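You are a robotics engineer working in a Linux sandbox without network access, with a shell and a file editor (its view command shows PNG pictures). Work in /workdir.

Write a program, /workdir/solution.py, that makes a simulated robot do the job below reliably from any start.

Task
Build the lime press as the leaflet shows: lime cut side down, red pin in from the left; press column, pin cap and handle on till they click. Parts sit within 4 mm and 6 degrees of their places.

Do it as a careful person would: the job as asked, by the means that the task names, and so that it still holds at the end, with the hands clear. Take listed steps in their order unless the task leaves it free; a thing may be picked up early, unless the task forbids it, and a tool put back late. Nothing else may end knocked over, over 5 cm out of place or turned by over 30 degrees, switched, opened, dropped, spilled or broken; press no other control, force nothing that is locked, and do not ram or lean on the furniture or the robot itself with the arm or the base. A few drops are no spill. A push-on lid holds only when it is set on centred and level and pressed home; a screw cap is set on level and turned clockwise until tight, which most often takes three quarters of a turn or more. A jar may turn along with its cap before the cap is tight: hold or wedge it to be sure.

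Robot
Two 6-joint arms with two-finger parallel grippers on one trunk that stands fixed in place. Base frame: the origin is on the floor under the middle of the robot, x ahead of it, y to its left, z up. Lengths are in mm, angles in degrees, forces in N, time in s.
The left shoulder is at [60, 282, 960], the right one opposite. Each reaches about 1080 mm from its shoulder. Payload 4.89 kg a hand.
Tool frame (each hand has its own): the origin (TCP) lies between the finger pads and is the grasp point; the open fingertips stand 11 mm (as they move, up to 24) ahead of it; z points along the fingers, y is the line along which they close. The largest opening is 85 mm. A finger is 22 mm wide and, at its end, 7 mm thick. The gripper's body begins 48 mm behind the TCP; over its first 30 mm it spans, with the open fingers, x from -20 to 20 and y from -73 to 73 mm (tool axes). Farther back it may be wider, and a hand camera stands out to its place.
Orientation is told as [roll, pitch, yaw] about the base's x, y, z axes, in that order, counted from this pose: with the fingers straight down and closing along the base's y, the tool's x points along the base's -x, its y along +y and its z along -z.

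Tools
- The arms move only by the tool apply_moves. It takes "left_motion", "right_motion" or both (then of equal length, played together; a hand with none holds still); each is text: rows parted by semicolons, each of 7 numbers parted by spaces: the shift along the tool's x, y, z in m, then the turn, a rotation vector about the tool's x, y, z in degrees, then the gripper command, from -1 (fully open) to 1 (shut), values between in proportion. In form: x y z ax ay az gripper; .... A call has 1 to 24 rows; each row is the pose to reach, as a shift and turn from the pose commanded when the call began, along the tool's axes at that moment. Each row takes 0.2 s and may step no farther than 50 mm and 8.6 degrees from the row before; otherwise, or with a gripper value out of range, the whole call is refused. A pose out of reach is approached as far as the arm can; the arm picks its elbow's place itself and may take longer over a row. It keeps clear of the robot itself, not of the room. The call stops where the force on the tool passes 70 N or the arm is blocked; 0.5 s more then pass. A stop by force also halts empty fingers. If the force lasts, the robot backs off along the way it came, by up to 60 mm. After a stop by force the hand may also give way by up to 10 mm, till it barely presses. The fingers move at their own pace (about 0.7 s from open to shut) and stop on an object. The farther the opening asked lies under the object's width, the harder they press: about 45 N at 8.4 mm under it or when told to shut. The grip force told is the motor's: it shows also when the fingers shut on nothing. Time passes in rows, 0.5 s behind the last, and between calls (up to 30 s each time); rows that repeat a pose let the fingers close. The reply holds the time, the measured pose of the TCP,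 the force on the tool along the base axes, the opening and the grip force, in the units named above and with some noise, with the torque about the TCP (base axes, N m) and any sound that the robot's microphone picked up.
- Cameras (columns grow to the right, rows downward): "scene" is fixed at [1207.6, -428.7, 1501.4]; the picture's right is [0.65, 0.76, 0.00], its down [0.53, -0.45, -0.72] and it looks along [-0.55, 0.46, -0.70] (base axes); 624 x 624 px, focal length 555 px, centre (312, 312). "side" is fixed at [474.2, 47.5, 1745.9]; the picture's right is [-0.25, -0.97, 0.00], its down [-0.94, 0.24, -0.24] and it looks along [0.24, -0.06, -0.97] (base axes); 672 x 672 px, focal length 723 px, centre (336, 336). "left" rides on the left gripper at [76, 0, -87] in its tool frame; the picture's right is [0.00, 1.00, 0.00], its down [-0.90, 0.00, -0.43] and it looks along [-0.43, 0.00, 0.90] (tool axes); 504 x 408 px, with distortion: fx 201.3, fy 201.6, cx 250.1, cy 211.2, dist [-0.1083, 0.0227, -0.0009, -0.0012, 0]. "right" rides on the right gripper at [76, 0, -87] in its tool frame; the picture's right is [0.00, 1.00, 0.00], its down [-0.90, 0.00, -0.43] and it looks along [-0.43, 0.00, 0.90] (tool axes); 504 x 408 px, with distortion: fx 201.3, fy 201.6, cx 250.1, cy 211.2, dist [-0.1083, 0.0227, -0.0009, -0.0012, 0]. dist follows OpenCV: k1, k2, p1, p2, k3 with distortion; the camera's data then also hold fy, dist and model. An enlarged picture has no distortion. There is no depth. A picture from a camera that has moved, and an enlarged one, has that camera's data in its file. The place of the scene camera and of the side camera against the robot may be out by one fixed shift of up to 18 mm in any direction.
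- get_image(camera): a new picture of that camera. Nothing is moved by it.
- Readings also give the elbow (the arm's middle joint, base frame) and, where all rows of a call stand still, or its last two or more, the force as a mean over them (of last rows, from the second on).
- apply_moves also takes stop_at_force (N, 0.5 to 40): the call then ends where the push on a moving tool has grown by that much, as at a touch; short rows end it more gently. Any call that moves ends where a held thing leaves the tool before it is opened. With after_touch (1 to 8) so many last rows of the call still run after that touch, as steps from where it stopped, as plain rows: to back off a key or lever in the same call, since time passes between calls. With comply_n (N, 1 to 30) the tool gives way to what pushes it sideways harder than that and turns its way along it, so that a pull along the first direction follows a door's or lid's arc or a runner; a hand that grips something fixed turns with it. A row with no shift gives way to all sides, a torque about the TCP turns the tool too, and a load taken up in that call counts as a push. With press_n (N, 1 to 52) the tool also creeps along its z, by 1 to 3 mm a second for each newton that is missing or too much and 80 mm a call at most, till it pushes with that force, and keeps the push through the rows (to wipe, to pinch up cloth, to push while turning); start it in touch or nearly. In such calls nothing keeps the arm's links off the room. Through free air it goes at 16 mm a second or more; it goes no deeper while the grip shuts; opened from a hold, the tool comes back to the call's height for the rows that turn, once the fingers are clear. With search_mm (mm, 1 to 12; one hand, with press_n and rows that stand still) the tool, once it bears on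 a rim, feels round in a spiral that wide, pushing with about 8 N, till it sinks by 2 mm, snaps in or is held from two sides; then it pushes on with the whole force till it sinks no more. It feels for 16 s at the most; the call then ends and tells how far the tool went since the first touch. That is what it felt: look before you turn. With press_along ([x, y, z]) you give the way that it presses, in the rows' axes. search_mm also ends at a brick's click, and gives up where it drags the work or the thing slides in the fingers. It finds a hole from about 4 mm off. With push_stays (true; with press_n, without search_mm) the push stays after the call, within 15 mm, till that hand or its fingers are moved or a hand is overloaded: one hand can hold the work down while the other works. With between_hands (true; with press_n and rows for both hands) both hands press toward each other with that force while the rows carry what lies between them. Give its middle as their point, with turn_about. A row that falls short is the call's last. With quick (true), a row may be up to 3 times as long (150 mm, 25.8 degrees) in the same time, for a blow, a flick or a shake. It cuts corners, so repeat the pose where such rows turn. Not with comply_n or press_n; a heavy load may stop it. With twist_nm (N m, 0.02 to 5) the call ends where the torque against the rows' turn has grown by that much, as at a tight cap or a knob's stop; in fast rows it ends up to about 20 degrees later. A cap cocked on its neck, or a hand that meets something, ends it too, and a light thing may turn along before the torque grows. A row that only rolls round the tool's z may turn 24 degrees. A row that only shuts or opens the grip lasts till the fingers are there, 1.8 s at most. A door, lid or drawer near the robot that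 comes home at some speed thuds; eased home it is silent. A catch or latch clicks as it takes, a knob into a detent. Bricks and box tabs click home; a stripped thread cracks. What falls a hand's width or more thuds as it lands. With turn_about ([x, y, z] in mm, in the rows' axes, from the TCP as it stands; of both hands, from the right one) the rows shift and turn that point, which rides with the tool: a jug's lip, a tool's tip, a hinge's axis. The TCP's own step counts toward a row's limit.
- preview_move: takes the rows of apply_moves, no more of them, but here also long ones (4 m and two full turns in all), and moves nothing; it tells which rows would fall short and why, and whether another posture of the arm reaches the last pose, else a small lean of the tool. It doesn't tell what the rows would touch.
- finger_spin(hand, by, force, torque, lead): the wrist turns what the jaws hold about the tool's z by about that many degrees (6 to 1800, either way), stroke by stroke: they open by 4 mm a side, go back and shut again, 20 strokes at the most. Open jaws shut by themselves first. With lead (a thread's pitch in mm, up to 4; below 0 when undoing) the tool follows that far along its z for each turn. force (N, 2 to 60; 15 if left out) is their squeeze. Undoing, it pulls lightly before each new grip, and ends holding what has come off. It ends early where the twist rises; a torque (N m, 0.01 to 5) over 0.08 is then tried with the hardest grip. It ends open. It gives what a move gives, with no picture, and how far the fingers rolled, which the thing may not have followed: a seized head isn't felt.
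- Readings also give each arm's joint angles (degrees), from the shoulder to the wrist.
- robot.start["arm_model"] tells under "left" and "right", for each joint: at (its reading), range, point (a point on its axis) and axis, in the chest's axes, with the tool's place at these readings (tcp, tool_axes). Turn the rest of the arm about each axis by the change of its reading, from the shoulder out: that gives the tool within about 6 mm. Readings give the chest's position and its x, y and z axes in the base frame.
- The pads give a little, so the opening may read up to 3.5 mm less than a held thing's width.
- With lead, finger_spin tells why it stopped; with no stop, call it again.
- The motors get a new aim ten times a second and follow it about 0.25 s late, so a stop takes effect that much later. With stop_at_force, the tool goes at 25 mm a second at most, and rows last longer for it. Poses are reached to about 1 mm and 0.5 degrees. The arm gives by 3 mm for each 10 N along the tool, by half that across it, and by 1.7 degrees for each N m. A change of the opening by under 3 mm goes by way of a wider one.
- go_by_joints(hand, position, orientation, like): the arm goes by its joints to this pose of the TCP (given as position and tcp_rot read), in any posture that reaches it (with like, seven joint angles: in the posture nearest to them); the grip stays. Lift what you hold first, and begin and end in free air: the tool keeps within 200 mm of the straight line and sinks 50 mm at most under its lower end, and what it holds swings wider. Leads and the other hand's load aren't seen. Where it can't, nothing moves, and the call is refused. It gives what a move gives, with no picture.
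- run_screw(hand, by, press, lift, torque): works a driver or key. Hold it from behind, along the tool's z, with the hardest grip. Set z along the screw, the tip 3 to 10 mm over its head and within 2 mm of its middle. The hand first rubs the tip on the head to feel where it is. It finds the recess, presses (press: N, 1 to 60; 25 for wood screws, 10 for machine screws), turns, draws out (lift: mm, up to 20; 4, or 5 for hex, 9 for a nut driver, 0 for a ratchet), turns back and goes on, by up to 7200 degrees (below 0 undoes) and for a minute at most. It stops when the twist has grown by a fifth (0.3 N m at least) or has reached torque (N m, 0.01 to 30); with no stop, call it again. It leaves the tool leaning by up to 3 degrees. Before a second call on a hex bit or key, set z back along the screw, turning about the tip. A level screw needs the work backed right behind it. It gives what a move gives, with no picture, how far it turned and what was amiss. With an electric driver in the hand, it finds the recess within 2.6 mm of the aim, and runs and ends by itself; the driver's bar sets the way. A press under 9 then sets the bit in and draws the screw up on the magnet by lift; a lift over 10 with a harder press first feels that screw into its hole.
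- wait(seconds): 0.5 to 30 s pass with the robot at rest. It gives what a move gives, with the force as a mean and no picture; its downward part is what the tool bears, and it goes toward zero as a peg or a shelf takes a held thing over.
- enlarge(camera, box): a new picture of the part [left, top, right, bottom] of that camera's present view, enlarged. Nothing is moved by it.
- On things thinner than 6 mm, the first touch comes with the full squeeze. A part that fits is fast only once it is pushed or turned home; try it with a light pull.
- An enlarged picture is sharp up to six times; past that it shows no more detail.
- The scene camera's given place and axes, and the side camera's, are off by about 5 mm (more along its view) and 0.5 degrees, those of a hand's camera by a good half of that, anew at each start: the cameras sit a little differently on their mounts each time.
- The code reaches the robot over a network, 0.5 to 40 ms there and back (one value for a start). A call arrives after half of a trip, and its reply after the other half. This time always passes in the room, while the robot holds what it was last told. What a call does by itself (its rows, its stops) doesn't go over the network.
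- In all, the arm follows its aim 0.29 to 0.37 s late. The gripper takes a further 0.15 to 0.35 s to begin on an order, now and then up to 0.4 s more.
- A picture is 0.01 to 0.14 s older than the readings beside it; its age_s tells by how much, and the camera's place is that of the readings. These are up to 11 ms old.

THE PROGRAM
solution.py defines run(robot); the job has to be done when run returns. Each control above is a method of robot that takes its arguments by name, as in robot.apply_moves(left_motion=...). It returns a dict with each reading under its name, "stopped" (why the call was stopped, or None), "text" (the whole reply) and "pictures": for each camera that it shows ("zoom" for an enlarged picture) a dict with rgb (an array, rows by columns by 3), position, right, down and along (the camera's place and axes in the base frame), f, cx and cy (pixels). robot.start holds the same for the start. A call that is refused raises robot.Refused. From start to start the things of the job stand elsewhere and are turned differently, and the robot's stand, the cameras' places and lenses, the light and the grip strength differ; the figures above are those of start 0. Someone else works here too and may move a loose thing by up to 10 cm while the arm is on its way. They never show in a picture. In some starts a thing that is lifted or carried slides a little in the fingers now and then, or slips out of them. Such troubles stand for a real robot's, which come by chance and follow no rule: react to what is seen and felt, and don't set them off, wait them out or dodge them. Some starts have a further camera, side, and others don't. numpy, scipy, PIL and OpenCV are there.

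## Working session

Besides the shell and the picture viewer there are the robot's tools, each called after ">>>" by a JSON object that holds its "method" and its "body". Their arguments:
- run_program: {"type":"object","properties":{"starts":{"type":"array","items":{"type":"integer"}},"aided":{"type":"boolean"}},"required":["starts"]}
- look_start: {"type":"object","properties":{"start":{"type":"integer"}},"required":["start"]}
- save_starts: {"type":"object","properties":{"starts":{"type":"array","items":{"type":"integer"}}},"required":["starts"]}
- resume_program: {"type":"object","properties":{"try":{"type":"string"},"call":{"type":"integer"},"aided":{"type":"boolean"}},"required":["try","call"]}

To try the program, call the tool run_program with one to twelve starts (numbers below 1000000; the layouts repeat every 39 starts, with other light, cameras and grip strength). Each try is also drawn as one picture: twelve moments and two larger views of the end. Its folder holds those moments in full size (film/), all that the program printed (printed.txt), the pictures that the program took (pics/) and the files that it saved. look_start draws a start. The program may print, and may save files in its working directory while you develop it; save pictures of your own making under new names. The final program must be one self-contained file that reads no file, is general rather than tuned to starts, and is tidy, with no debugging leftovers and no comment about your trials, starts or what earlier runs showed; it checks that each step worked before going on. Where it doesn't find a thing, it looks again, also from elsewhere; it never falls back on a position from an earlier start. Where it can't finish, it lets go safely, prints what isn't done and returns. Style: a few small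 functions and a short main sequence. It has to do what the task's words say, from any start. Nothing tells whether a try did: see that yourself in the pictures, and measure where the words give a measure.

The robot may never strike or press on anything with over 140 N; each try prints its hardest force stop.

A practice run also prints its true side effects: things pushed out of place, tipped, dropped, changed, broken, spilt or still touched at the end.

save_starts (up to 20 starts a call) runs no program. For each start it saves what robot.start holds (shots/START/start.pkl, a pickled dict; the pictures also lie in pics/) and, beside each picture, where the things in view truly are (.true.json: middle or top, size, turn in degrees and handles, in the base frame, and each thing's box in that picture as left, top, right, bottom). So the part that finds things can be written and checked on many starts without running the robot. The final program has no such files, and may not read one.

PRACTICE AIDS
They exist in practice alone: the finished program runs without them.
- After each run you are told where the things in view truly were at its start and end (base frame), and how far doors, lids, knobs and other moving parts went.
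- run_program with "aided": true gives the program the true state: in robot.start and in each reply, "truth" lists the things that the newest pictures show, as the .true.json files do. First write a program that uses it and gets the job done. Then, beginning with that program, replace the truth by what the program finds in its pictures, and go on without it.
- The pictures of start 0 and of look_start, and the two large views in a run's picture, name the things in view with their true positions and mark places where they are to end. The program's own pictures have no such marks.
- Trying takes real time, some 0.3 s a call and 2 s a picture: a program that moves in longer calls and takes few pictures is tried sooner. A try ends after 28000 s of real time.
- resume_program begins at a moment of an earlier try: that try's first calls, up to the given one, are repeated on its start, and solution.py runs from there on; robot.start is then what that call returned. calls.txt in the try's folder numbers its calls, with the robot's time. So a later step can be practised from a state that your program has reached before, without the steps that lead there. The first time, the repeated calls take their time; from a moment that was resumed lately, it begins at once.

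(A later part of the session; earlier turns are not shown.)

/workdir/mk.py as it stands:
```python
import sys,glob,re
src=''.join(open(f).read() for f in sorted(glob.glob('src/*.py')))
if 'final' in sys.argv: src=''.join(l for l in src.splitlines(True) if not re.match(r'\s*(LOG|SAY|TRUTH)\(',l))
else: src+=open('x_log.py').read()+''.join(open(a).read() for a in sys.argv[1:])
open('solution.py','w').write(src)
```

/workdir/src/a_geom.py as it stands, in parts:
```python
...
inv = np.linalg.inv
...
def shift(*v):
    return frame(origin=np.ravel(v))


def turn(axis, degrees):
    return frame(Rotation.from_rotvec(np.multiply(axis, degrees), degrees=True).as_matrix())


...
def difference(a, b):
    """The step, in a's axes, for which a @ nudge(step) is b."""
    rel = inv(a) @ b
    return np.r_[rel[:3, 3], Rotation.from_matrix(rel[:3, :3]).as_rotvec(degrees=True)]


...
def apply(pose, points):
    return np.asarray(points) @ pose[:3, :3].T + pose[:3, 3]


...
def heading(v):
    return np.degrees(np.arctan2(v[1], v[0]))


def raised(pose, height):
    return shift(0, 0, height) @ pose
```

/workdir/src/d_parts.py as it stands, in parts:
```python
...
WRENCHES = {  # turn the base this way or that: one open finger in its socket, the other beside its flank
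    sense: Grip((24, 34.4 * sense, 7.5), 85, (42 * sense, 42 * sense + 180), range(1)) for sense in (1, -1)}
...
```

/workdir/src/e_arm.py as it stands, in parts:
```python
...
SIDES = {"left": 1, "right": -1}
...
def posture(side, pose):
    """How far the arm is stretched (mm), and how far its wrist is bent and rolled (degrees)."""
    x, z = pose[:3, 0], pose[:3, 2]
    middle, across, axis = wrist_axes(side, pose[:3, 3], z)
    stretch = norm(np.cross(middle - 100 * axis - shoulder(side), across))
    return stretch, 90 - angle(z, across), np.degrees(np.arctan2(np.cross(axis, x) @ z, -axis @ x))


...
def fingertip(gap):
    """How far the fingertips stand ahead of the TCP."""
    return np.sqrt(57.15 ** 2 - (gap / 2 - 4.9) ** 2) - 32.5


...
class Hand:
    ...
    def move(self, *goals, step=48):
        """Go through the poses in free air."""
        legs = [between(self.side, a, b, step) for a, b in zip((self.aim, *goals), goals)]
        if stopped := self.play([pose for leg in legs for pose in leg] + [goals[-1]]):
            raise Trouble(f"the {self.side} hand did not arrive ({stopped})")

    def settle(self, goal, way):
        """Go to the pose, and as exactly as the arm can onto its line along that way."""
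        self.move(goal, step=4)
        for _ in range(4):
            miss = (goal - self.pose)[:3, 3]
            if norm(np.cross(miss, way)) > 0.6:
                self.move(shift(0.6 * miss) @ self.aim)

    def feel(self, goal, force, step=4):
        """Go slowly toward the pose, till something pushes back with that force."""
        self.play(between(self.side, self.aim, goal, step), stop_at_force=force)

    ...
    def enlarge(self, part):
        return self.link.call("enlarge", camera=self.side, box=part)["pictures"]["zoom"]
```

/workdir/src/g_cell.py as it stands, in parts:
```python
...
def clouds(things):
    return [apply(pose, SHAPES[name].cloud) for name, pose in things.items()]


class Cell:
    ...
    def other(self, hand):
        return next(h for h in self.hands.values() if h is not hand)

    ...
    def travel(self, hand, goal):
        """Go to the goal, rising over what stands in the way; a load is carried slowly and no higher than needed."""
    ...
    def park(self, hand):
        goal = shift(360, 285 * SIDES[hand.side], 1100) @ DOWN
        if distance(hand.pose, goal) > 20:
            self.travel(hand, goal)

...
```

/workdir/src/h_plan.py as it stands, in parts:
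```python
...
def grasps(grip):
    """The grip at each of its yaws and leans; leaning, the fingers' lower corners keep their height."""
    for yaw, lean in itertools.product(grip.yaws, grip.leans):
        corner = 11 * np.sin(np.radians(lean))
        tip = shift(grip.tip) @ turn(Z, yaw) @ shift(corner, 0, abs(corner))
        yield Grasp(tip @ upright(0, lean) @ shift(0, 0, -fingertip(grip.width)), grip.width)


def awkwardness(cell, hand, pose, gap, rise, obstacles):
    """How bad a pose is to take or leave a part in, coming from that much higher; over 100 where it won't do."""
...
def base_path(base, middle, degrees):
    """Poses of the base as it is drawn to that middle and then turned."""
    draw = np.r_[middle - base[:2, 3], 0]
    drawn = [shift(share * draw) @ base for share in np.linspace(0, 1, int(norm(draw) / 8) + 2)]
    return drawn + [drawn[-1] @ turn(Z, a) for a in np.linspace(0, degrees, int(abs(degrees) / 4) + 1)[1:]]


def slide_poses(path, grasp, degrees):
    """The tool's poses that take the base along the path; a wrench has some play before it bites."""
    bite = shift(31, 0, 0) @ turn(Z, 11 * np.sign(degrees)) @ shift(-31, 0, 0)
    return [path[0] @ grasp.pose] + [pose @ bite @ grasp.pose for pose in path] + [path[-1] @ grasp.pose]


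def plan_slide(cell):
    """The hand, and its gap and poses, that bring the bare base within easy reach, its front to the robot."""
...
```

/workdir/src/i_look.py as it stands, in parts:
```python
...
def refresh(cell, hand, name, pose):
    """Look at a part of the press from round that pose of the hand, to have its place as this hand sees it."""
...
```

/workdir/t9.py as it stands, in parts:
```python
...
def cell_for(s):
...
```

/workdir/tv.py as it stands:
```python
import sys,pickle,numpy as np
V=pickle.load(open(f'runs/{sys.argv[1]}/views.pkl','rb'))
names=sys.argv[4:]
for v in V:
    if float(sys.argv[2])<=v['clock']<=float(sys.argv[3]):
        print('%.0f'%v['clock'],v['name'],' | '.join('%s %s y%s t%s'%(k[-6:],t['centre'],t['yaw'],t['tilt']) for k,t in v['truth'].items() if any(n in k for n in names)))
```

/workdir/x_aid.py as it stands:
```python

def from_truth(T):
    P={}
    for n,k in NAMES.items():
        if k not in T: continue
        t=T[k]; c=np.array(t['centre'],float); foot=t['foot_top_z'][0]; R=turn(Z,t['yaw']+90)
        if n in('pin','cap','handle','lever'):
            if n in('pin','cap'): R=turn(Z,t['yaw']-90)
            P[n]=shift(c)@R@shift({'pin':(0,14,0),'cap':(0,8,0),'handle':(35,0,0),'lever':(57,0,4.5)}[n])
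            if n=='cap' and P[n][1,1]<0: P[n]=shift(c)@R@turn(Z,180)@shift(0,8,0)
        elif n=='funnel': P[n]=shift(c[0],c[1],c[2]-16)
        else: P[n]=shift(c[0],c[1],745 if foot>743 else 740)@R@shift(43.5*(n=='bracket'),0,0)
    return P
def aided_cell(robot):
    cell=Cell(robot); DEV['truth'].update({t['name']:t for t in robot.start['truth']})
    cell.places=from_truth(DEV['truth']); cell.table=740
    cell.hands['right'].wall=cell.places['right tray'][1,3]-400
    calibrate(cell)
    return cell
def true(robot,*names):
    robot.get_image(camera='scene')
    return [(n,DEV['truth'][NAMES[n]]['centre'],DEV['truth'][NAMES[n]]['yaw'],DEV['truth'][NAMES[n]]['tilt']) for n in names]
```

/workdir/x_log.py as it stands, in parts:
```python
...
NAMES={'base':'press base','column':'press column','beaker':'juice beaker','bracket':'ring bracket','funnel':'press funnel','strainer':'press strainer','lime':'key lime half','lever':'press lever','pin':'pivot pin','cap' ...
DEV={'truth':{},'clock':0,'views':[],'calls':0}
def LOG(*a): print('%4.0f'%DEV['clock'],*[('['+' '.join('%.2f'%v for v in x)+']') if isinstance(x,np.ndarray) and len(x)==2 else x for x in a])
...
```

>>> {"method": "run_program", "body": {"starts": [1,11,19,22,30,31], "aided": true}}

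```text
start 1: the program ran to its end; ended at 109 s after 47 calls; force stops 0; side effects: none; picture: runs/035_start1/film.png
truly, at the start (base frame, mm): press base middle [762.0, -88.0, 749.0], turned 76.0 degrees; juice beaker middle [563.0, -418.0, 766.0], turned -17.0 degrees; ring bracket middle [832.0, 270.0, 757.0], turned 81.0 degrees; press funnel middle [780.0, 152.0, 762.0], turned -90.0 degrees; press strainer middle [618.0, -90.0, 748.0], turned -21.0 degrees; key lime half middle [634.0, -338.0, 756.0], turned -90.0 degrees; press lever middle [751.0, -225.0, 759.0], turned -90.0 degrees; pivot pin middle [652.0, 61.0, 756.0], turned 90.0 degrees; press column middle [879.0, 91.0, 812.0], turned -176.0 degrees; pin cap middle [624.0, -235.0, 756.0], turned 90.0 degrees; lever handle middle [652.0, -285.0, 757.0], turned -90.0 degrees; right press parts tray middle [712.0, -280.0, 748.0], turned -90.0 degrees; left press parts tray middle [712.0, 110.0, 754.0], turned -90.0 degrees
truly, at the end (base frame, mm): press base middle [759.0, -81.0, 749.0], turned -92.0 degrees; juice beaker middle [563.0, -418.0, 766.0], turned -17.0 degrees; ring bracket middle [832.0, 270.0, 757.0], turned 81.0 degrees; press funnel middle [780.0, 153.0, 762.0], turned -90.0 degrees; press strainer middle [618.0, -90.0, 748.0], turned -21.0 degrees; key lime half middle [631.0, -341.0, 756.0], turned -91.0 degrees; press lever middle [750.0, -230.0, 759.0], turned -91.0 degrees; pivot pin middle [652.0, 61.0, 756.0], turned 88.0 degrees; press column middle [879.0, 91.0, 812.0], turned -176.0 degrees; pin cap middle [623.0, -238.0, 756.0], turned 179.0 degrees; lever handle middle [650.0, -288.0, 757.0], turned -91.0 degrees
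('base', [762.0, -88.0, 749.0], 76.0, 0)
('base', [762.0, -88.0, 749.0], 76.0, 0) ('base', [759.0, -81.0, 749.0], -92.0, 0)
('lime', [634.0, -338.0, 756.0], -90.0, 0) ('lime', [631.0, -341.0, 756.0], -91.0, 0)
('lever', [751.0, -225.0, 759.0], -90.0, 90) ('lever', [750.0, -230.0, 759.0], -91.0, 90)
('cap', [624.0, -235.0, 756.0], 90.0, 90) ('cap', [623.0, -238.0, 756.0], 179.0, 90)
('handle', [652.0, -285.0, 757.0], -90.0, 90) ('handle', [650.0, -288.0, 757.0], -91.0, 90)
('right tray', [712.0, -280.0, 748.0], -90.0, 0) ('right tray', [710.0, -284.0, 748.0], -91.0, 0)
clock 109 cpu 19

start 11: the program ran to its end; ended at 0 s after 0 calls; force stops 0; side effects: none; picture: runs/035_start11/film.png
truly, at the start (base frame, mm): press base middle [743.0, -34.0, 749.0], turned 111.0 degrees; juice beaker middle [862.0, -276.0, 771.0], turned -178.0 degrees; ring bracket middle [764.0, 200.0, 762.0], turned -90.0 degrees; press funnel middle [806.0, 316.0, 756.0], turned -113.0 degrees; press strainer middle [900.0, -404.0, 748.0], turned -60.0 degrees; key lime half middle [798.0, -412.0, 751.0], turned 30.0 degrees; press lever middle [881.0, -184.0, 759.0], turned -102.0 degrees; pivot pin middle [752.0, 111.0, 756.0], turned 90.0 degrees; press column middle [972.0, 144.0, 812.0], turned 140.0 degrees; pin cap middle [755.0, -168.0, 756.0], turned 82.0 degrees; lever handle middle [772.0, -222.0, 757.0], turned -102.0 degrees; left press parts tray middle [812.0, 160.0, 754.0], turned -90.0 degrees
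truly, at the end (base frame, mm): press base middle [743.0, -34.0, 749.0], turned 111.0 degrees; juice beaker middle [862.0, -276.0, 771.0], turned -178.0 degrees; ring bracket middle [764.0, 200.0, 762.0], turned -90.0 degrees; press funnel middle [806.0, 316.0, 756.0], turned -113.0 degrees; press strainer middle [900.0, -404.0, 748.0], turned -60.0 degrees; key lime half middle [798.0, -412.0, 751.0], turned 30.0 degrees; press lever middle [881.0, -184.0, 759.0], turned -102.0 degrees; pivot pin middle [752.0, 111.0, 756.0], turned 90.0 degrees; press column middle [972.0, 144.0, 812.0], turned 140.0 degrees; pin cap middle [755.0, -168.0, 756.0], turned 82.0 degrees; lever handle middle [772.0, -222.0, 757.0], turned -102.0 degrees; left press parts tray middle [812.0, 160.0, 754.0], turned -90.0 degrees
Traceback (most recent call last):
  File "solution.py", line 1474, in run
    try: _run(Spy(robot))
         ~~~~^^^^^^^^^^^^
  File "solution.py", line 1501, in _run
    cell=aided_cell(robot)
  File "solution.py", line 1494, in aided_cell
    cell.hands['right'].wall=cell.places['right tray'][1,3]-400
                             ~~~~~~~~~~~^^^^^^^^^^^^^^
KeyError: 'right tray'

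clock 0 cpu 1

start 19: the program ran to its end; ended at 108 s after 46 calls; force stops 0; side effects: none; picture: runs/035_start19/film.png
truly, at the start (base frame, mm): press base middle [851.0, 14.0, 749.0], turned 73.0 degrees; juice beaker middle [922.0, -243.0, 771.0], turned 88.0 degrees; ring bracket middle [814.0, 250.0, 762.0], turned -90.0 degrees; press funnel middle [1023.0, 283.0, 757.0], turned -153.0 degrees; press strainer middle [834.0, -376.0, 748.0], turned -127.0 degrees; key lime half middle [1014.0, -294.0, 751.0], turned 110.0 degrees; press lever middle [901.0, -125.0, 759.0], turned -90.0 degrees; pivot pin middle [802.0, 161.0, 756.0], turned 90.0 degrees; press column middle [787.0, 347.0, 812.0], turned 35.0 degrees; pin cap middle [774.0, -135.0, 756.0], turned 96.0 degrees; lever handle middle [802.0, -185.0, 757.0], turned -90.0 degrees; left press parts tray middle [862.0, 210.0, 754.0], turned -90.0 degrees; right press parts tray middle [862.0, -180.0, 748.0], turned -90.0 degrees
truly, at the end (base frame, mm): press base middle [797.0, 21.0, 749.0], turned -92.0 degrees; juice beaker middle [922.0, -247.0, 771.0], turned 90.0 degrees; ring bracket middle [814.0, 250.0, 762.0], turned -90.0 degrees; press funnel middle [1023.0, 283.0, 757.0], turned -153.0 degrees; press strainer middle [834.0, -376.0, 748.0], turned -127.0 degrees; key lime half middle [1014.0, -294.0, 751.0], turned 110.0 degrees; press lever middle [898.0, -130.0, 759.0], turned -89.0 degrees; pivot pin middle [802.0, 161.0, 756.0], turned 90.0 degrees; press column middle [787.0, 347.0, 812.0], turned 35.0 degrees; pin cap middle [772.0, -143.0, 756.0], turned 139.0 degrees; lever handle middle [801.0, -193.0, 757.0], turned -89.0 degrees
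('base', [851.0, 14.0, 749.0], 73.0, 0)
('base', [851.0, 14.0, 749.0], 73.0, 0) ('base', [797.0, 21.0, 749.0], -92.0, 0)
('beaker', [922.0, -243.0, 771.0], 88.0, 0) ('beaker', [922.0, -247.0, 771.0], 90.0, 0)
('lever', [901.0, -125.0, 759.0], -90.0, 90) ('lever', [898.0, -130.0, 759.0], -89.0, 90)
('cap', [774.0, -135.0, 756.0], 96.0, 90) ('cap', [772.0, -143.0, 756.0], 139.0, 90)
('handle', [802.0, -185.0, 757.0], -90.0, 90) ('handle', [801.0, -193.0, 757.0], -89.0, 90)
('right tray', [862.0, -180.0, 748.0], -90.0, 0) ('right tray', [861.0, -186.0, 748.0], -89.0, 0)
clock 108 cpu 16

start 22: the program ran to its end; ended at 110 s after 47 calls; force stops 0; side effects: none; picture: runs/035_start22/film.png
truly, at the start (base frame, mm): press base middle [682.0, -37.0, 749.0], turned 81.0 degrees; juice beaker middle [830.0, -279.0, 766.0], turned -83.0 degrees; ring bracket middle [614.0, 200.0, 762.0], turned -90.0 degrees; press funnel middle [580.0, 295.0, 756.0], turned -98.0 degrees; press strainer middle [837.0, -176.0, 748.0], turned 60.0 degrees; key lime half middle [661.0, -409.0, 751.0], turned 133.0 degrees; press lever middle [701.0, -175.0, 759.0], turned -90.0 degrees; pivot pin middle [602.0, 111.0, 756.0], turned 90.0 degrees; press column middle [551.0, 0.0, 812.0], turned 168.0 degrees; pin cap middle [574.0, -185.0, 756.0], turned 92.0 degrees; lever handle middle [602.0, -235.0, 757.0], turned -90.0 degrees; left press parts tray middle [662.0, 160.0, 754.0], turned -90.0 degrees; right press parts tray middle [662.0, -230.0, 748.0], turned -90.0 degrees
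truly, at the end (base frame, mm): press base middle [679.0, -31.0, 749.0], turned -93.0 degrees; juice beaker middle [830.0, -279.0, 766.0], turned -83.0 degrees; ring bracket middle [614.0, 201.0, 762.0], turned -90.0 degrees; press funnel middle [580.0, 295.0, 756.0], turned -98.0 degrees; press strainer middle [837.0, -176.0, 748.0], turned 60.0 degrees; key lime half middle [661.0, -409.0, 751.0], turned 133.0 degrees; press lever middle [700.0, -179.0, 759.0], turned -90.0 degrees; pivot pin middle [603.0, 112.0, 756.0], turned 74.0 degrees; press column middle [551.0, 0.0, 812.0], turned 168.0 degrees; pin cap middle [573.0, -189.0, 756.0], turned 179.0 degrees; lever handle middle [601.0, -239.0, 757.0], turned -90.0 degrees
('base', [682.0, -37.0, 749.0], 81.0, 0)
('base', [682.0, -37.0, 749.0], 81.0, 0) ('base', [679.0, -31.0, 749.0], -93.0, 0)
('lever', [701.0, -175.0, 759.0], -90.0, 90) ('lever', [700.0, -179.0, 759.0], -90.0, 90)
('pin', [602.0, 111.0, 756.0], 90.0, 90) ('pin', [603.0, 112.0, 756.0], 74.0, 91)
('cap', [574.0, -185.0, 756.0], 92.0, 90) ('cap', [573.0, -189.0, 756.0], 179.0, 90)
('handle', [602.0, -235.0, 757.0], -90.0, 90) ('handle', [601.0, -239.0, 757.0], -90.0, 90)
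('left tray', [662.0, 160.0, 754.0], -90.0, 0) ('left tray', [663.0, 162.0, 754.0], -89.0, 0)
('right tray', [662.0, -230.0, 748.0], -90.0, 0) ('right tray', [661.0, -234.0, 748.0], -90.0, 0)
clock 110 cpu 22

start 30: the program ran to its end; ended at 184 s after 88 calls; force stops 0; side effects: none; picture: runs/035_start30/film.png
truly, at the start (base frame, mm): press base middle [559.0, -82.0, 749.0], turned 102.0 degrees; juice beaker middle [605.0, -464.0, 766.0], turned 20.0 degrees; ring bracket middle [608.0, 280.0, 757.0], turned 119.0 degrees; press funnel middle [769.0, 9.0, 757.0], turned -55.0 degrees; press strainer middle [785.0, -287.0, 748.0], turned 116.0 degrees; key lime half middle [643.0, -318.0, 756.0], turned -177.0 degrees; press lever middle [651.0, -225.0, 759.0], turned -90.0 degrees; pivot pin middle [552.0, 61.0, 756.0], turned 90.0 degrees; press column middle [615.0, 83.0, 817.0], turned 129.0 degrees; pin cap middle [524.0, -235.0, 756.0], turned 93.0 degrees; lever handle middle [552.0, -285.0, 757.0], turned -90.0 degrees; right press parts tray middle [612.0, -280.0, 748.0], turned -90.0 degrees; left press parts tray middle [612.0, 110.0, 754.0], turned -90.0 degrees
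truly, at the end (base frame, mm): press base middle [634.0, -81.0, 749.0], turned -93.0 degrees; juice beaker middle [605.0, -464.0, 766.0], turned 20.0 degrees; ring bracket middle [608.0, 280.0, 757.0], turned 119.0 degrees; press funnel middle [769.0, 9.0, 757.0], turned -55.0 degrees; press strainer middle [785.0, -287.0, 748.0], turned 116.0 degrees; key lime half middle [646.0, -353.0, 756.0], turned -175.0 degrees; press lever middle [651.0, -260.0, 759.0], turned -88.0 degrees; pivot pin middle [552.0, 61.0, 756.0], turned 90.0 degrees; press column middle [615.0, 83.0, 817.0], turned 129.0 degrees; pin cap middle [525.0, -274.0, 756.0], turned -179.0 degrees; lever handle middle [554.0, -327.0, 757.0], turned -88.0 degrees; right press parts tray middle [614.0, -319.0, 748.0], turned -88.0 degrees
('base', [559.0, -82.0, 749.0], 102.0, 0)
face front: the base did not turn all the way
('base', [559.0, -82.0, 749.0], 102.0, 0) ('base', [634.0, -81.0, 749.0], -93.0, 0)
('lime', [643.0, -318.0, 756.0], -177.0, 0) ('lime', [646.0, -353.0, 756.0], -175.0, 0)
('lever', [651.0, -225.0, 759.0], -90.0, 90) ('lever', [651.0, -260.0, 759.0], -88.0, 90)
('cap', [524.0, -235.0, 756.0], 93.0, 90) ('cap', [525.0, -274.0, 756.0], -179.0, 90)
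('handle', [552.0, -285.0, 757.0], -90.0, 90) ('handle', [554.0, -327.0, 757.0], -88.0, 90)
('right tray', [612.0, -280.0, 748.0], -90.0, 0) ('right tray', [614.0, -319.0, 748.0], -88.0, 0)
clock 184 cpu 30

start 31: the program ran to its end; ended at 109 s after 46 calls; force stops 0; side effects: none; picture: runs/035_start31/film.png
truly, at the start (base frame, mm): press base middle [805.0, -80.0, 749.0], turned 89.0 degrees; juice beaker middle [998.0, -365.0, 766.0], turned 0.0 degrees; ring bracket middle [764.0, 150.0, 762.0], turned -90.0 degrees; press funnel middle [974.0, 142.0, 757.0], turned 90.0 degrees; press strainer middle [866.0, -454.0, 748.0], turned 124.0 degrees; key lime half middle [776.0, -449.0, 751.0], turned -30.0 degrees; press lever middle [851.0, -225.0, 759.0], turned -90.0 degrees; pivot pin middle [752.0, 61.0, 756.0], turned 90.0 degrees; press column middle [809.0, 257.0, 812.0], turned 88.0 degrees; pin cap middle [724.0, -235.0, 756.0], turned 92.0 degrees; lever handle middle [752.0, -285.0, 757.0], turned -90.0 degrees; right press parts tray middle [812.0, -280.0, 748.0], turned -90.0 degrees; left press parts tray middle [812.0, 110.0, 754.0], turned -90.0 degrees
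truly, at the end (base frame, mm): press base middle [791.0, -82.0, 749.0], turned -92.0 degrees; juice beaker middle [998.0, -365.0, 766.0], turned 0.0 degrees; ring bracket middle [764.0, 150.0, 762.0], turned -90.0 degrees; press funnel middle [974.0, 142.0, 757.0], turned 90.0 degrees; press strainer middle [866.0, -454.0, 748.0], turned 124.0 degrees; key lime half middle [776.0, -449.0, 751.0], turned -30.0 degrees; press lever middle [849.0, -231.0, 759.0], turned -89.0 degrees; pivot pin middle [752.0, 61.0, 756.0], turned 93.0 degrees; press column middle [809.0, 257.0, 812.0], turned 88.0 degrees; pin cap middle [723.0, -242.0, 756.0], turned 180.0 degrees; lever handle middle [751.0, -291.0, 757.0], turned -90.0 degrees
('base', [805.0, -80.0, 749.0], 89.0, 0)
('base', [805.0, -80.0, 749.0], 89.0, 0) ('base', [791.0, -82.0, 749.0], -92.0, 0)
('lever', [851.0, -225.0, 759.0], -90.0, 90) ('lever', [849.0, -231.0, 759.0], -89.0, 90)
('cap', [724.0, -235.0, 756.0], 92.0, 90) ('cap', [723.0, -242.0, 756.0], 180.0, 90)
('handle', [752.0, -285.0, 757.0], -90.0, 90) ('handle', [751.0, -291.0, 757.0], -90.0, 90)
('right tray', [812.0, -280.0, 748.0], -90.0, 0) ('right tray', [811.0, -287.0, 748.0], -89.0, 0)
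clock 109 cpu 17
```

```bash
cd /workdir && cat > t13.py <<'EOF'
from t9 import *
c=cell_for(3)
for n,p in c.places.items(): print(n,p[:3,3],round(heading(p[:3,0])))
base=c.places['base']; askew=heading(base[:3,0])
things={n:p for n,p in c.places.items() if n!='base'}; ev=np.vstack(clouds(things))
y=np.mean([c.places[s+' tray'][1,3] for s in SIDES])
for sense,grip in WRENCHES.items():
    dg=sense*(-sense*askew%360)
    path=base_path(base,(base[0,3]-20,y),dg)
    for h in c.hands.values():
        for g in grasps(grip):
            P=slide_poses(path,g,dg); P=P[::6]+P[-1:]
            print(dg,h.side,[round(posture(h.side,p)[0]) for p in P],[round(posture(h.side,p)[2]) for p in P],np.round([awkwardness(c,h,p,85,30,ev) for p in P],0))
EOF
python3 t13.py
```

```text
base [874. -32. 740.] 165
column [738.  14. 740.] -79
beaker [1051. -295.  740.] -141
bracket [857.5 200.  745. ] 0
funnel [1027.   51.  740.] 0
strainer [ 795. -399.  740.] -5
lime [1034. -190.  740.] 136
lever [ 958.  -175.   763.5] 0
pin [802. 125. 756.] 0
cap [ 773.72 -177.    756.  ] 2
handle [ 837. -235.  757.] 0
right tray [ 862. -230.  740.] 0
left tray [862. 160. 740.] 0
195.0 left [808, 803, 819, 832, 841, 843, 840, 830, 816, 811] [-130, -110, -86, -62, -38, -15, 9, 32, 56, 61] [inf inf inf inf inf inf inf inf inf inf]
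195.0 left [808, 803, 819, 832, 841, 843, 840, 830, 816, 811] [50, 70, 94, 118, 142, 165, -171, -148, -124, -119] [inf inf inf inf inf inf inf inf inf inf]
195.0 right [752, 741, 751, 766, 782, 796, 806, 810, 808, 810] [-169, -149, -124, -100, -76, -52, -28, -5, 19, 23] [inf  2.  1.  2.  3.  4. inf inf inf inf]
195.0 right [752, 741, 751, 766, 782, 796, 806, 810, 808, 810] [11, 31, 56, 80, 104, 128, 152, 175, -161, -157] [ 0.  0.  0.  1.  3.  5. inf inf inf inf]
-165.0 left [791, 785, 800, 815, 829, 839, 843, 841, 845] [142, 123, 99, 75, 51, 28, 5, -18, -19] [ 5.  4. inf inf inf inf inf inf inf]
-165.0 left [791, 785, 800, 815, 829, 839, 843, 841, 845] [-38, -57, -81, -105, -129, -152, -175, 162, 161] [ 3.  3. inf inf inf inf inf inf inf]
-165.0 right [798, 787, 800, 808, 810, 807, 797, 783, 781] [103, 84, 61, 37, 14, -9, -32, -56, -57] [inf  4. inf inf inf inf  4.  3.  2.]
-165.0 right [798, 787, 800, 808, 810, 807, 797, 783, 781] [-77, -96, -119, -143, -166, 171, 148, 124, 123] [inf  4. inf inf inf inf  6.  3.  3.]
```

```bash
cd /workdir && cut -c1-250 runs/035_start30/log.txt | head -30; cut -c1-250 runs/035_start1/log.txt | head -30; python3 tv.py 035_start30 0 200 base "right press"
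```

```text
  45 calibrated {'left': array([-1.6,  2.4, -1.6, -0.1, -0.3,  0. ]), 'right': array([ 1. ,  3.6, -3.2, -0.4,  0. , -0.1])} [np.float64(0.46), np.float64(0.41), np.float64(0.55), np.float64(0.5), np.float64(0.63), np.float64(0.63), np.float64(0.48), 
  45      vs truth base [ 0.6 -0.5 -0.5] 0 tilt 0
('base', [559.0, -82.0, 749.0], 102.0, 0)
  45 slide 0.5 right 85 [0.00 -2.47] -191.93368411329294
  67   seen base [0.  0.5 0.3 0.  0.  0.1] [0.65 0.70]
  67      vs truth base [ 0.7 -1.1 -0.2] 0 tilt 0
  72    in base r [ 1.4  0.7 -0.6 -0.2  0.1 -0. ] F [0.0, 0.7, 0.4] gap 85.0   #31
  86    slid r F [-5.5, 3.4, 13.8] gap 84.7   #34
  92   seen base [  4.7   9.4  -0.2  -1.7  -2.3 -90.3] [0.09 0.11]
 118 find base [(0.51, 0.83)]
 118      vs truth base [ 0.8 -0.1 -1.4] 0 tilt 0
face front: the base did not turn all the way
 122 slide 9.2 right 85 [-10.00 61.09] -196.33911515524602
 141   seen base [ 0.1  1.   1.2  0.1 -0.  -0. ] [0.63 0.65]
 141      vs truth base [ 1.  -1.1 -0.2] 0 tilt 0
 151    in base r [-0.3  0.2  0.3  0.2 -0.1 -0.1] F [0.5, -0.8, 0.0] gap 85.4   #73
 166    slid r F [0.2, 0.3, 0.1] gap 85.2   #76
 172   seen base [-3.8  4.3  1.3  0.1 -0.1 -2.7] [0.77 0.76]
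 172      vs truth base [ 0.   0.3 -0.1] 0 tilt 0
('base', [559.0, -82.0, 749.0], 102.0, 0) ('base', [634.0, -81.0, 749.0], -93.0, 0)
('lime', [643.0, -318.0, 756.0], -177.0, 0) ('lime', [646.0, -353.0, 756.0], -175.0, 0)
('lever', [651.0, -225.0, 759.0], -90.0, 90) ('lever', [651.0, -260.0, 759.0], -88.0, 90)
('cap', [524.0, -235.0, 756.0], 93.0, 90) ('cap', [525.0, -274.0, 756.0], -179.0, 90)
('handle', [552.0, -285.0, 757.0], -90.0, 90) ('handle', [554.0, -327.0, 757.0], -88.0, 90)
('right tray', [612.0, -280.0, 748.0], -90.0, 0) ('right tray', [614.0, -319.0, 748.0], -88.0, 0)
clock 184 cpu 30
  46 calibrated {'left': array([ 3.3, -2.4,  0. ,  0.1,  0. ,  0.6]), 'right': array([ 0.8, -1.1,  8.1, -0.1,  0.1, -0.3])} [np.float64(0.49), np.float64(0.42), np.float64(0.63), np.float64(0.47), np.float64(0.53), np.float64(0.63), np.float64(0.58),
  46      vs truth base [ 0.3 -0.1 -0.3] 0 tilt 0
('base', [762.0, -88.0, 749.0], 76.0, 0)
  46 slide 0.4 right 85 [0.00 3.11] -166.28544947883236
  71   seen base [-0.   0.5  0.4  0.   0.   0.1] [0.72 0.66]
  71      vs truth base [ 0.2 -0.6  0.1] 0 tilt 0
  78    in base r [-1.1  0.9 -0.7 -0.2  0.  -0.1] F [0.3, 0.6, 0.9] gap 85.3   #32
  90    slid r F [-0.7, -0.2, -0.3] gap 85.1   #35
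  96   seen base [-2.7  4.   0.7  0.1  0.1 -2.1] [0.77 0.76]
  96      vs truth base [0.6 0.  0.4] 0 tilt 0
('base', [762.0, -88.0, 749.0], 76.0, 0) ('base', [759.0, -81.0, 749.0], -92.0, 0)
('lime', [634.0, -338.0, 756.0], -90.0, 0) ('lime', [631.0, -341.0, 756.0], -91.0, 0)
('lever', [751.0, -225.0, 759.0], -90.0, 90) ('lever', [750.0, -230.0, 759.0], -91.0, 90)
('cap', [624.0, -235.0, 756.0], 90.0, 90) ('cap', [623.0, -238.0, 756.0], 179.0, 90)
('handle', [652.0, -285.0, 757.0], -90.0, 90) ('handle', [650.0, -288.0, 757.0], -91.0, 90)
('right tray', [712.0, -280.0, 748.0], -90.0, 0) ('right tray', [710.0, -284.0, 748.0], -91.0, 0)
clock 109 cpu 19
6 base s base [559.0, -82.0, 749.0] y102.0 t0 | s tray [612.0, -280.0, 748.0] y-90.0 t0
10 base s base [559.0, -82.0, 749.0] y102.0 t0 | s tray [612.0, -280.0, 748.0] y-90.0 t0
14 base s base [559.0, -82.0, 749.0] y102.0 t0 | s tray [612.0, -280.0, 748.0] y-90.0 t0
18 base s base [559.0, -82.0, 749.0] y102.0 t0 | s tray [612.0, -280.0, 748.0] y-90.0 t0
21 base s base [559.0, -82.0, 749.0] y102.0 t0 | s tray [612.0, -280.0, 748.0] y-90.0 t0
29 base s base [559.0, -82.0, 749.0] y102.0 t0 | s tray [612.0, -280.0, 748.0] y-90.0 t0
33 base s base [559.0, -82.0, 749.0] y102.0 t0 | s tray [612.0, -280.0, 748.0] y-90.0 t0
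38 base s base [559.0, -82.0, 749.0] y102.0 t0 | s tray [612.0, -280.0, 748.0] y-90.0 t0
42 base s base [559.0, -82.0, 749.0] y102.0 t0 | s tray [612.0, -280.0, 748.0] y-90.0 t0
45 base s base [559.0, -82.0, 749.0] y102.0 t0 | s tray [612.0, -280.0, 748.0] y-90.0 t0
64 base s base [559.0, -82.0, 749.0] y102.0 t0 | s tray [612.0, -280.0, 748.0] y-90.0 t0
67 base s base [559.0, -82.0, 749.0] y102.0 t0 | s tray [612.0, -280.0, 748.0] y-90.0 t0
89 base s base [647.0, -146.0, 749.0] y106.0 t0 | s tray [614.0, -318.0, 748.0] y-88.0 t0
92 base s base [647.0, -146.0, 749.0] y106.0 t0 | s tray [614.0, -318.0, 748.0] y-88.0 t0
99 None s base [647.0, -146.0, 749.0] y106.0 t0 | s tray [614.0, -318.0, 748.0] y-88.0 t0
99 None s base [647.0, -146.0, 749.0] y106.0 t0 | s tray [614.0, -318.0, 748.0] y-88.0 t0
99 None s base [647.0, -146.0, 749.0] y106.0 t0 | s tray [614.0, -318.0, 748.0] y-88.0 t0
99 None s base [647.0, -146.0, 749.0] y106.0 t0 | s tray [614.0, -318.0, 748.0] y-88.0 t0
104 None s base [647.0, -146.0, 749.0] y106.0 t0 | s tray [614.0, -318.0, 748.0] y-88.0 t0
104 None s base [647.0, -146.0, 749.0] y106.0 t0 | s tray [614.0, -318.0, 748.0] y-88.0 t0
104 None s base [647.0, -146.0, 749.0] y106.0 t0 | s tray [614.0, -318.0, 748.0] y-88.0 t0
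104 None s base [647.0, -146.0, 749.0] y106.0 t0 | s tray [614.0, -318.0, 748.0] y-88.0 t0
110 None s base [647.0, -146.0, 749.0] y106.0 t0 | s tray [614.0, -318.0, 748.0] y-88.0 t0
110 None s base [647.0, -146.0, 749.0] y106.0 t0 | s tray [614.0, -318.0, 748.0] y-88.0 t0
110 None s base [647.0, -146.0, 749.0] y106.0 t0 | s tray [614.0, -318.0, 748.0] y-88.0 t0
110 None s base [647.0, -146.0, 749.0] y106.0 t0 | s tray [614.0, -318.0, 748.0] y-88.0 t0
138 base s base [647.0, -146.0, 749.0] y106.0 t0 | s tray [614.0, -318.0, 748.0] y-88.0 t0
141 base s base [647.0, -146.0, 749.0] y106.0 t0 | s tray [614.0, -318.0, 748.0] y-88.0 t0
169 base s base [634.0, -81.0, 749.0] y-93.0 t0 | s tray [614.0, -319.0, 748.0] y-88.0 t0
172 base s base [634.0, -81.0, 749.0] y-93.0 t0 | s tray [614.0, -319.0, 748.0] y-88.0 t0
```

View /workdir/runs/035_start30/film.png

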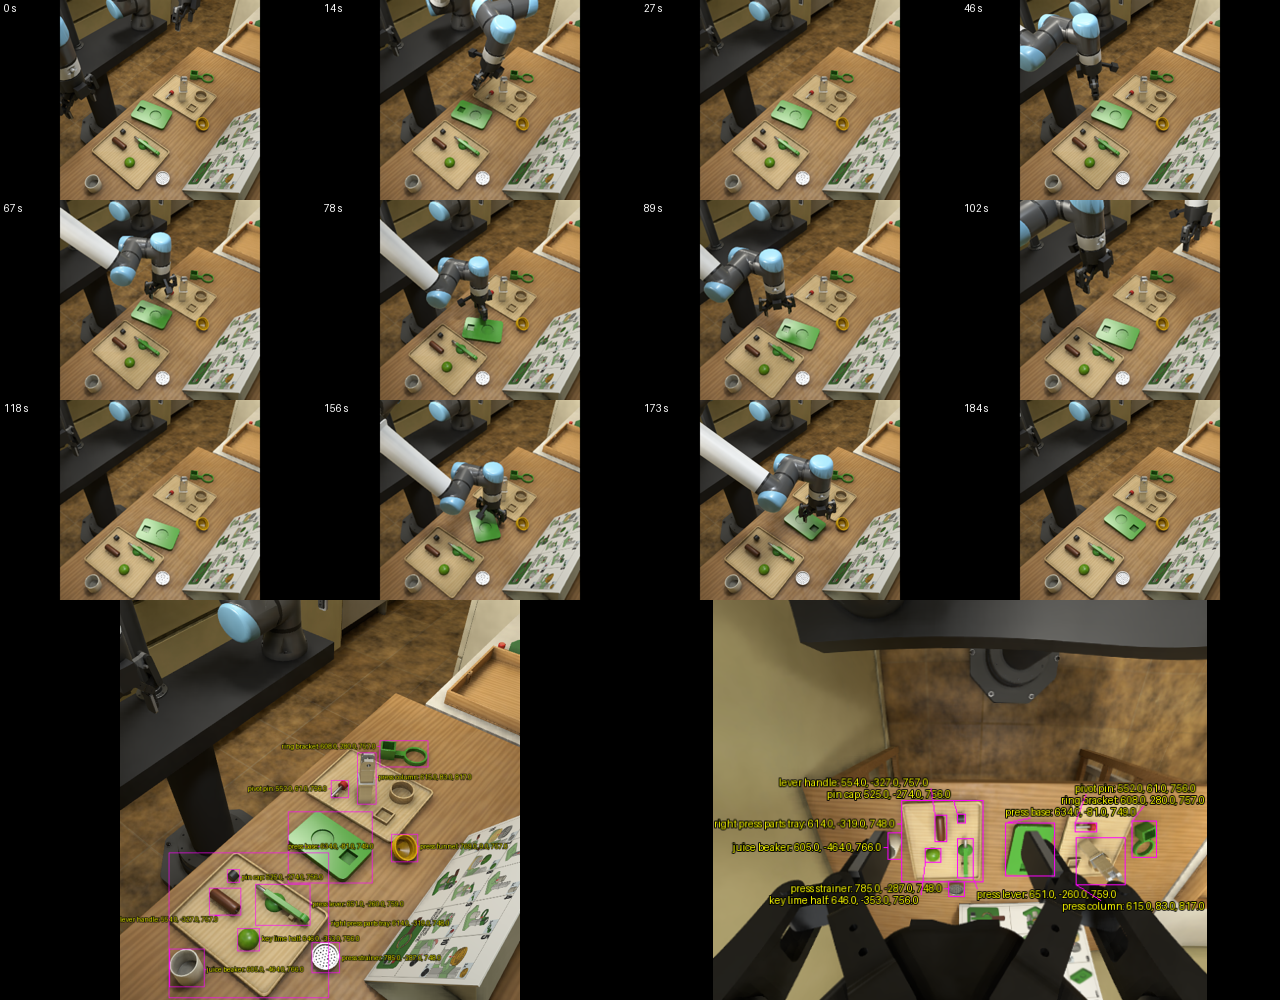

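```bash
cd /workdir && sed -i "s/    cell.hands\['right'\].wall=/    cell.places.setdefault('right tray',shift(0,-390,0)@cell.places.get('left tray',np.eye(4))); cell.places.setdefault('left tray',shift(0,390,0)@cell.places['right tray'])\n    cell.hands['right'].wall=/" x_aid.py && cat > e13.py <<'EOF'
def _run(robot):
    cell=aided_cell(robot)
    hand, grasp, path, degrees = plan_slide(cell)
    cell.park(cell.other(hand))
    refresh(cell, hand, "base", raised(path[0] @ grasp.pose, 70))
    path=base_path(cell.places["base"], path[-1][:2, 3], degrees)
    poses = slide_poses(path, grasp, degrees)
    hand.asked_gap = grasp.width
    cell.travel(hand, raised(poses[0], 35))
    hand.settle(raised(poses[0], 14), Z)
    hand.feel(raised(hand.aim, -14), 4)
    for i in range(1,len(poses)-1,4):
        hand.move(*poses[i:min(i+4,len(poses)-1)])
        r=hand.link.readings; k=hand.side
        b,t,l=[DEV['truth'].get(NAMES[n]) for n in ('base','right tray','left tray')] if true(robot,'base') else 0
        B=shift(b['centre'][0],b['centre'][1],740)@turn(Z,b['yaw']+90)
        rel=inv(B)@hand.pose; fa=[apply(rel,(0,s*(hand.gap/2+3.75),fingertip(hand.gap))).round(0) for s in (1,-1)]
        LOG(i,b['centre'],b['yaw'],b['tilt'],'trays',t and t['centre'][1],l and l['centre'][1],'F',r[k+'_ft_force'],'T',r[k+'_wrist_torque'],r[k+'_finger_gap'],*fa,difference(hand.aim,hand.pose))
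        if i in (9,17,25): hand.enlarge([100,150,400,400])
    hand.move(poses[-1]); hand.move(raised(hand.aim,40),step=10)
EOF
python3 mk.py x_aid.py e13.py
```

```text
(no output)
```

>>> {"method": "run_program", "body": {"starts": [30,11,32], "aided": true}}

```text
start 30: the program ran to its end; ended at 96 s after 61 calls; force stops 0; side effects: none; picture: runs/036_start30/film.png
truly, at the start (base frame, mm): press base middle [559.0, -82.0, 749.0], turned 102.0 degrees; juice beaker middle [605.0, -464.0, 766.0], turned 20.0 degrees; ring bracket middle [608.0, 280.0, 757.0], turned 119.0 degrees; press funnel middle [769.0, 9.0, 757.0], turned -55.0 degrees; press strainer middle [785.0, -287.0, 748.0], turned 116.0 degrees; key lime half middle [643.0, -318.0, 756.0], turned -177.0 degrees; press lever middle [651.0, -225.0, 759.0], turned -90.0 degrees; pivot pin middle [552.0, 61.0, 756.0], turned 90.0 degrees; press column middle [615.0, 83.0, 817.0], turned 129.0 degrees; pin cap middle [524.0, -235.0, 756.0], turned 93.0 degrees; lever handle middle [552.0, -285.0, 757.0], turned -90.0 degrees; right press parts tray middle [612.0, -280.0, 748.0], turned -90.0 degrees; left press parts tray middle [612.0, 110.0, 754.0], turned -90.0 degrees
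truly, at the end (base frame, mm): press base middle [558.0, -81.0, 749.0], turned -92.0 degrees; juice beaker middle [605.0, -464.0, 766.0], turned 20.0 degrees; ring bracket middle [608.0, 280.0, 757.0], turned 119.0 degrees; press funnel middle [769.0, 9.0, 757.0], turned -55.0 degrees; press strainer middle [785.0, -287.0, 748.0], turned 116.0 degrees; key lime half middle [643.0, -322.0, 756.0], turned -176.0 degrees; press lever middle [649.0, -229.0, 759.0], turned -89.0 degrees; pivot pin middle [552.0, 63.0, 756.0], turned 90.0 degrees; press column middle [616.0, 85.0, 817.0], turned 129.0 degrees; pin cap middle [523.0, -241.0, 756.0], turned -179.0 degrees; lever handle middle [551.0, -289.0, 757.0], turned -89.0 degrees; right press parts tray middle [611.0, -284.0, 748.0], turned -89.0 degrees; left press parts tray middle [613.0, 112.0, 754.0], turned -90.0 degrees; lime press leaflet middle [962.0, -67.0, 873.0], turned -90.0 degrees
clock 96 cpu 12

start 11: the program ran to its end; ended at 94 s after 57 calls; force stops 0; side effects: none; picture: runs/036_start11/film.png
truly, at the start (base frame, mm): press base middle [743.0, -34.0, 749.0], turned 111.0 degrees; juice beaker middle [862.0, -276.0, 771.0], turned -178.0 degrees; ring bracket middle [764.0, 200.0, 762.0], turned -90.0 degrees; press funnel middle [806.0, 316.0, 756.0], turned -113.0 degrees; press strainer middle [900.0, -404.0, 748.0], turned -60.0 degrees; key lime half middle [798.0, -412.0, 751.0], turned 30.0 degrees; press lever middle [881.0, -184.0, 759.0], turned -102.0 degrees; pivot pin middle [752.0, 111.0, 756.0], turned 90.0 degrees; press column middle [972.0, 144.0, 812.0], turned 140.0 degrees; pin cap middle [755.0, -168.0, 756.0], turned 82.0 degrees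; lever handle middle [772.0, -222.0, 757.0], turned -102.0 degrees; left press parts tray middle [812.0, 160.0, 754.0], turned -90.0 degrees
truly, at the end (base frame, mm): press base middle [743.0, -38.0, 749.0], turned -88.0 degrees; juice beaker middle [905.0, -301.0, 771.0], turned 168.0 degrees; ring bracket middle [763.0, 203.0, 762.0], turned -91.0 degrees; press funnel middle [806.0, 316.0, 756.0], turned -113.0 degrees; press strainer middle [900.0, -404.0, 748.0], turned -60.0 degrees; key lime half middle [798.0, -412.0, 751.0], turned 30.0 degrees; press lever middle [944.0, -217.0, 759.0], turned -115.0 degrees; pivot pin middle [750.0, 114.0, 756.0], turned 104.0 degrees; press column middle [972.0, 144.0, 812.0], turned 140.0 degrees; pin cap middle [827.0, -171.0, 756.0], turned 155.0 degrees; lever handle middle [830.0, -228.0, 757.0], turned -116.0 degrees; left press parts tray middle [811.0, 162.0, 754.0], turned -91.0 degrees; right press parts tray middle [886.0, -250.0, 748.0], turned -116.0 degrees; lime press leaflet middle [1156.0, -106.0, 873.0], turned -90.0 degrees
clock 94 cpu 13

start 32: the program ran to its end; ended at 99 s after 60 calls; force stops 0; side effects: none; picture: runs/036_start32/film.png
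truly, at the start (base frame, mm): press base middle [706.0, 10.0, 749.0], turned 93.0 degrees; juice beaker middle [490.0, -341.0, 766.0], turned -9.0 degrees; ring bracket middle [564.0, 250.0, 762.0], turned -90.0 degrees; press funnel middle [760.0, 268.0, 757.0], turned 68.0 degrees; press strainer middle [802.0, -286.0, 748.0], turned 63.0 degrees; key lime half middle [684.0, -349.0, 751.0], turned -62.0 degrees; press lever middle [651.0, -125.0, 759.0], turned -90.0 degrees; pivot pin middle [552.0, 161.0, 756.0], turned 90.0 degrees; press column middle [772.0, 131.0, 812.0], turned 63.0 degrees; pin cap middle [524.0, -135.0, 756.0], turned 92.0 degrees; lever handle middle [552.0, -185.0, 757.0], turned -90.0 degrees; right press parts tray middle [612.0, -180.0, 748.0], turned -90.0 degrees; left press parts tray middle [612.0, 210.0, 754.0], turned -90.0 degrees; lime press leaflet middle [936.0, 54.0, 873.0], turned -89.0 degrees
truly, at the end (base frame, mm): press base middle [693.0, 20.0, 749.0], turned -93.0 degrees; juice beaker middle [490.0, -341.0, 766.0], turned -9.0 degrees; ring bracket middle [564.0, 250.0, 762.0], turned -90.0 degrees; press funnel middle [760.0, 268.0, 757.0], turned 68.0 degrees; press strainer middle [802.0, -286.0, 748.0], turned 63.0 degrees; key lime half middle [684.0, -349.0, 751.0], turned -62.0 degrees; press lever middle [649.0, -131.0, 759.0], turned -91.0 degrees; pivot pin middle [552.0, 161.0, 756.0], turned 90.0 degrees; press column middle [772.0, 131.0, 812.0], turned 63.0 degrees; pin cap middle [523.0, -138.0, 756.0], turned 178.0 degrees; lever handle middle [549.0, -187.0, 757.0], turned -92.0 degrees; right press parts tray middle [609.0, -185.0, 748.0], turned -92.0 degrees; lime press leaflet middle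 [936.0, 54.0, 873.0], turned -89.0 degrees; left press parts tray middle [612.0, 210.0, 754.0], turned -90.0 degrees
clock 99 cpu 15
```

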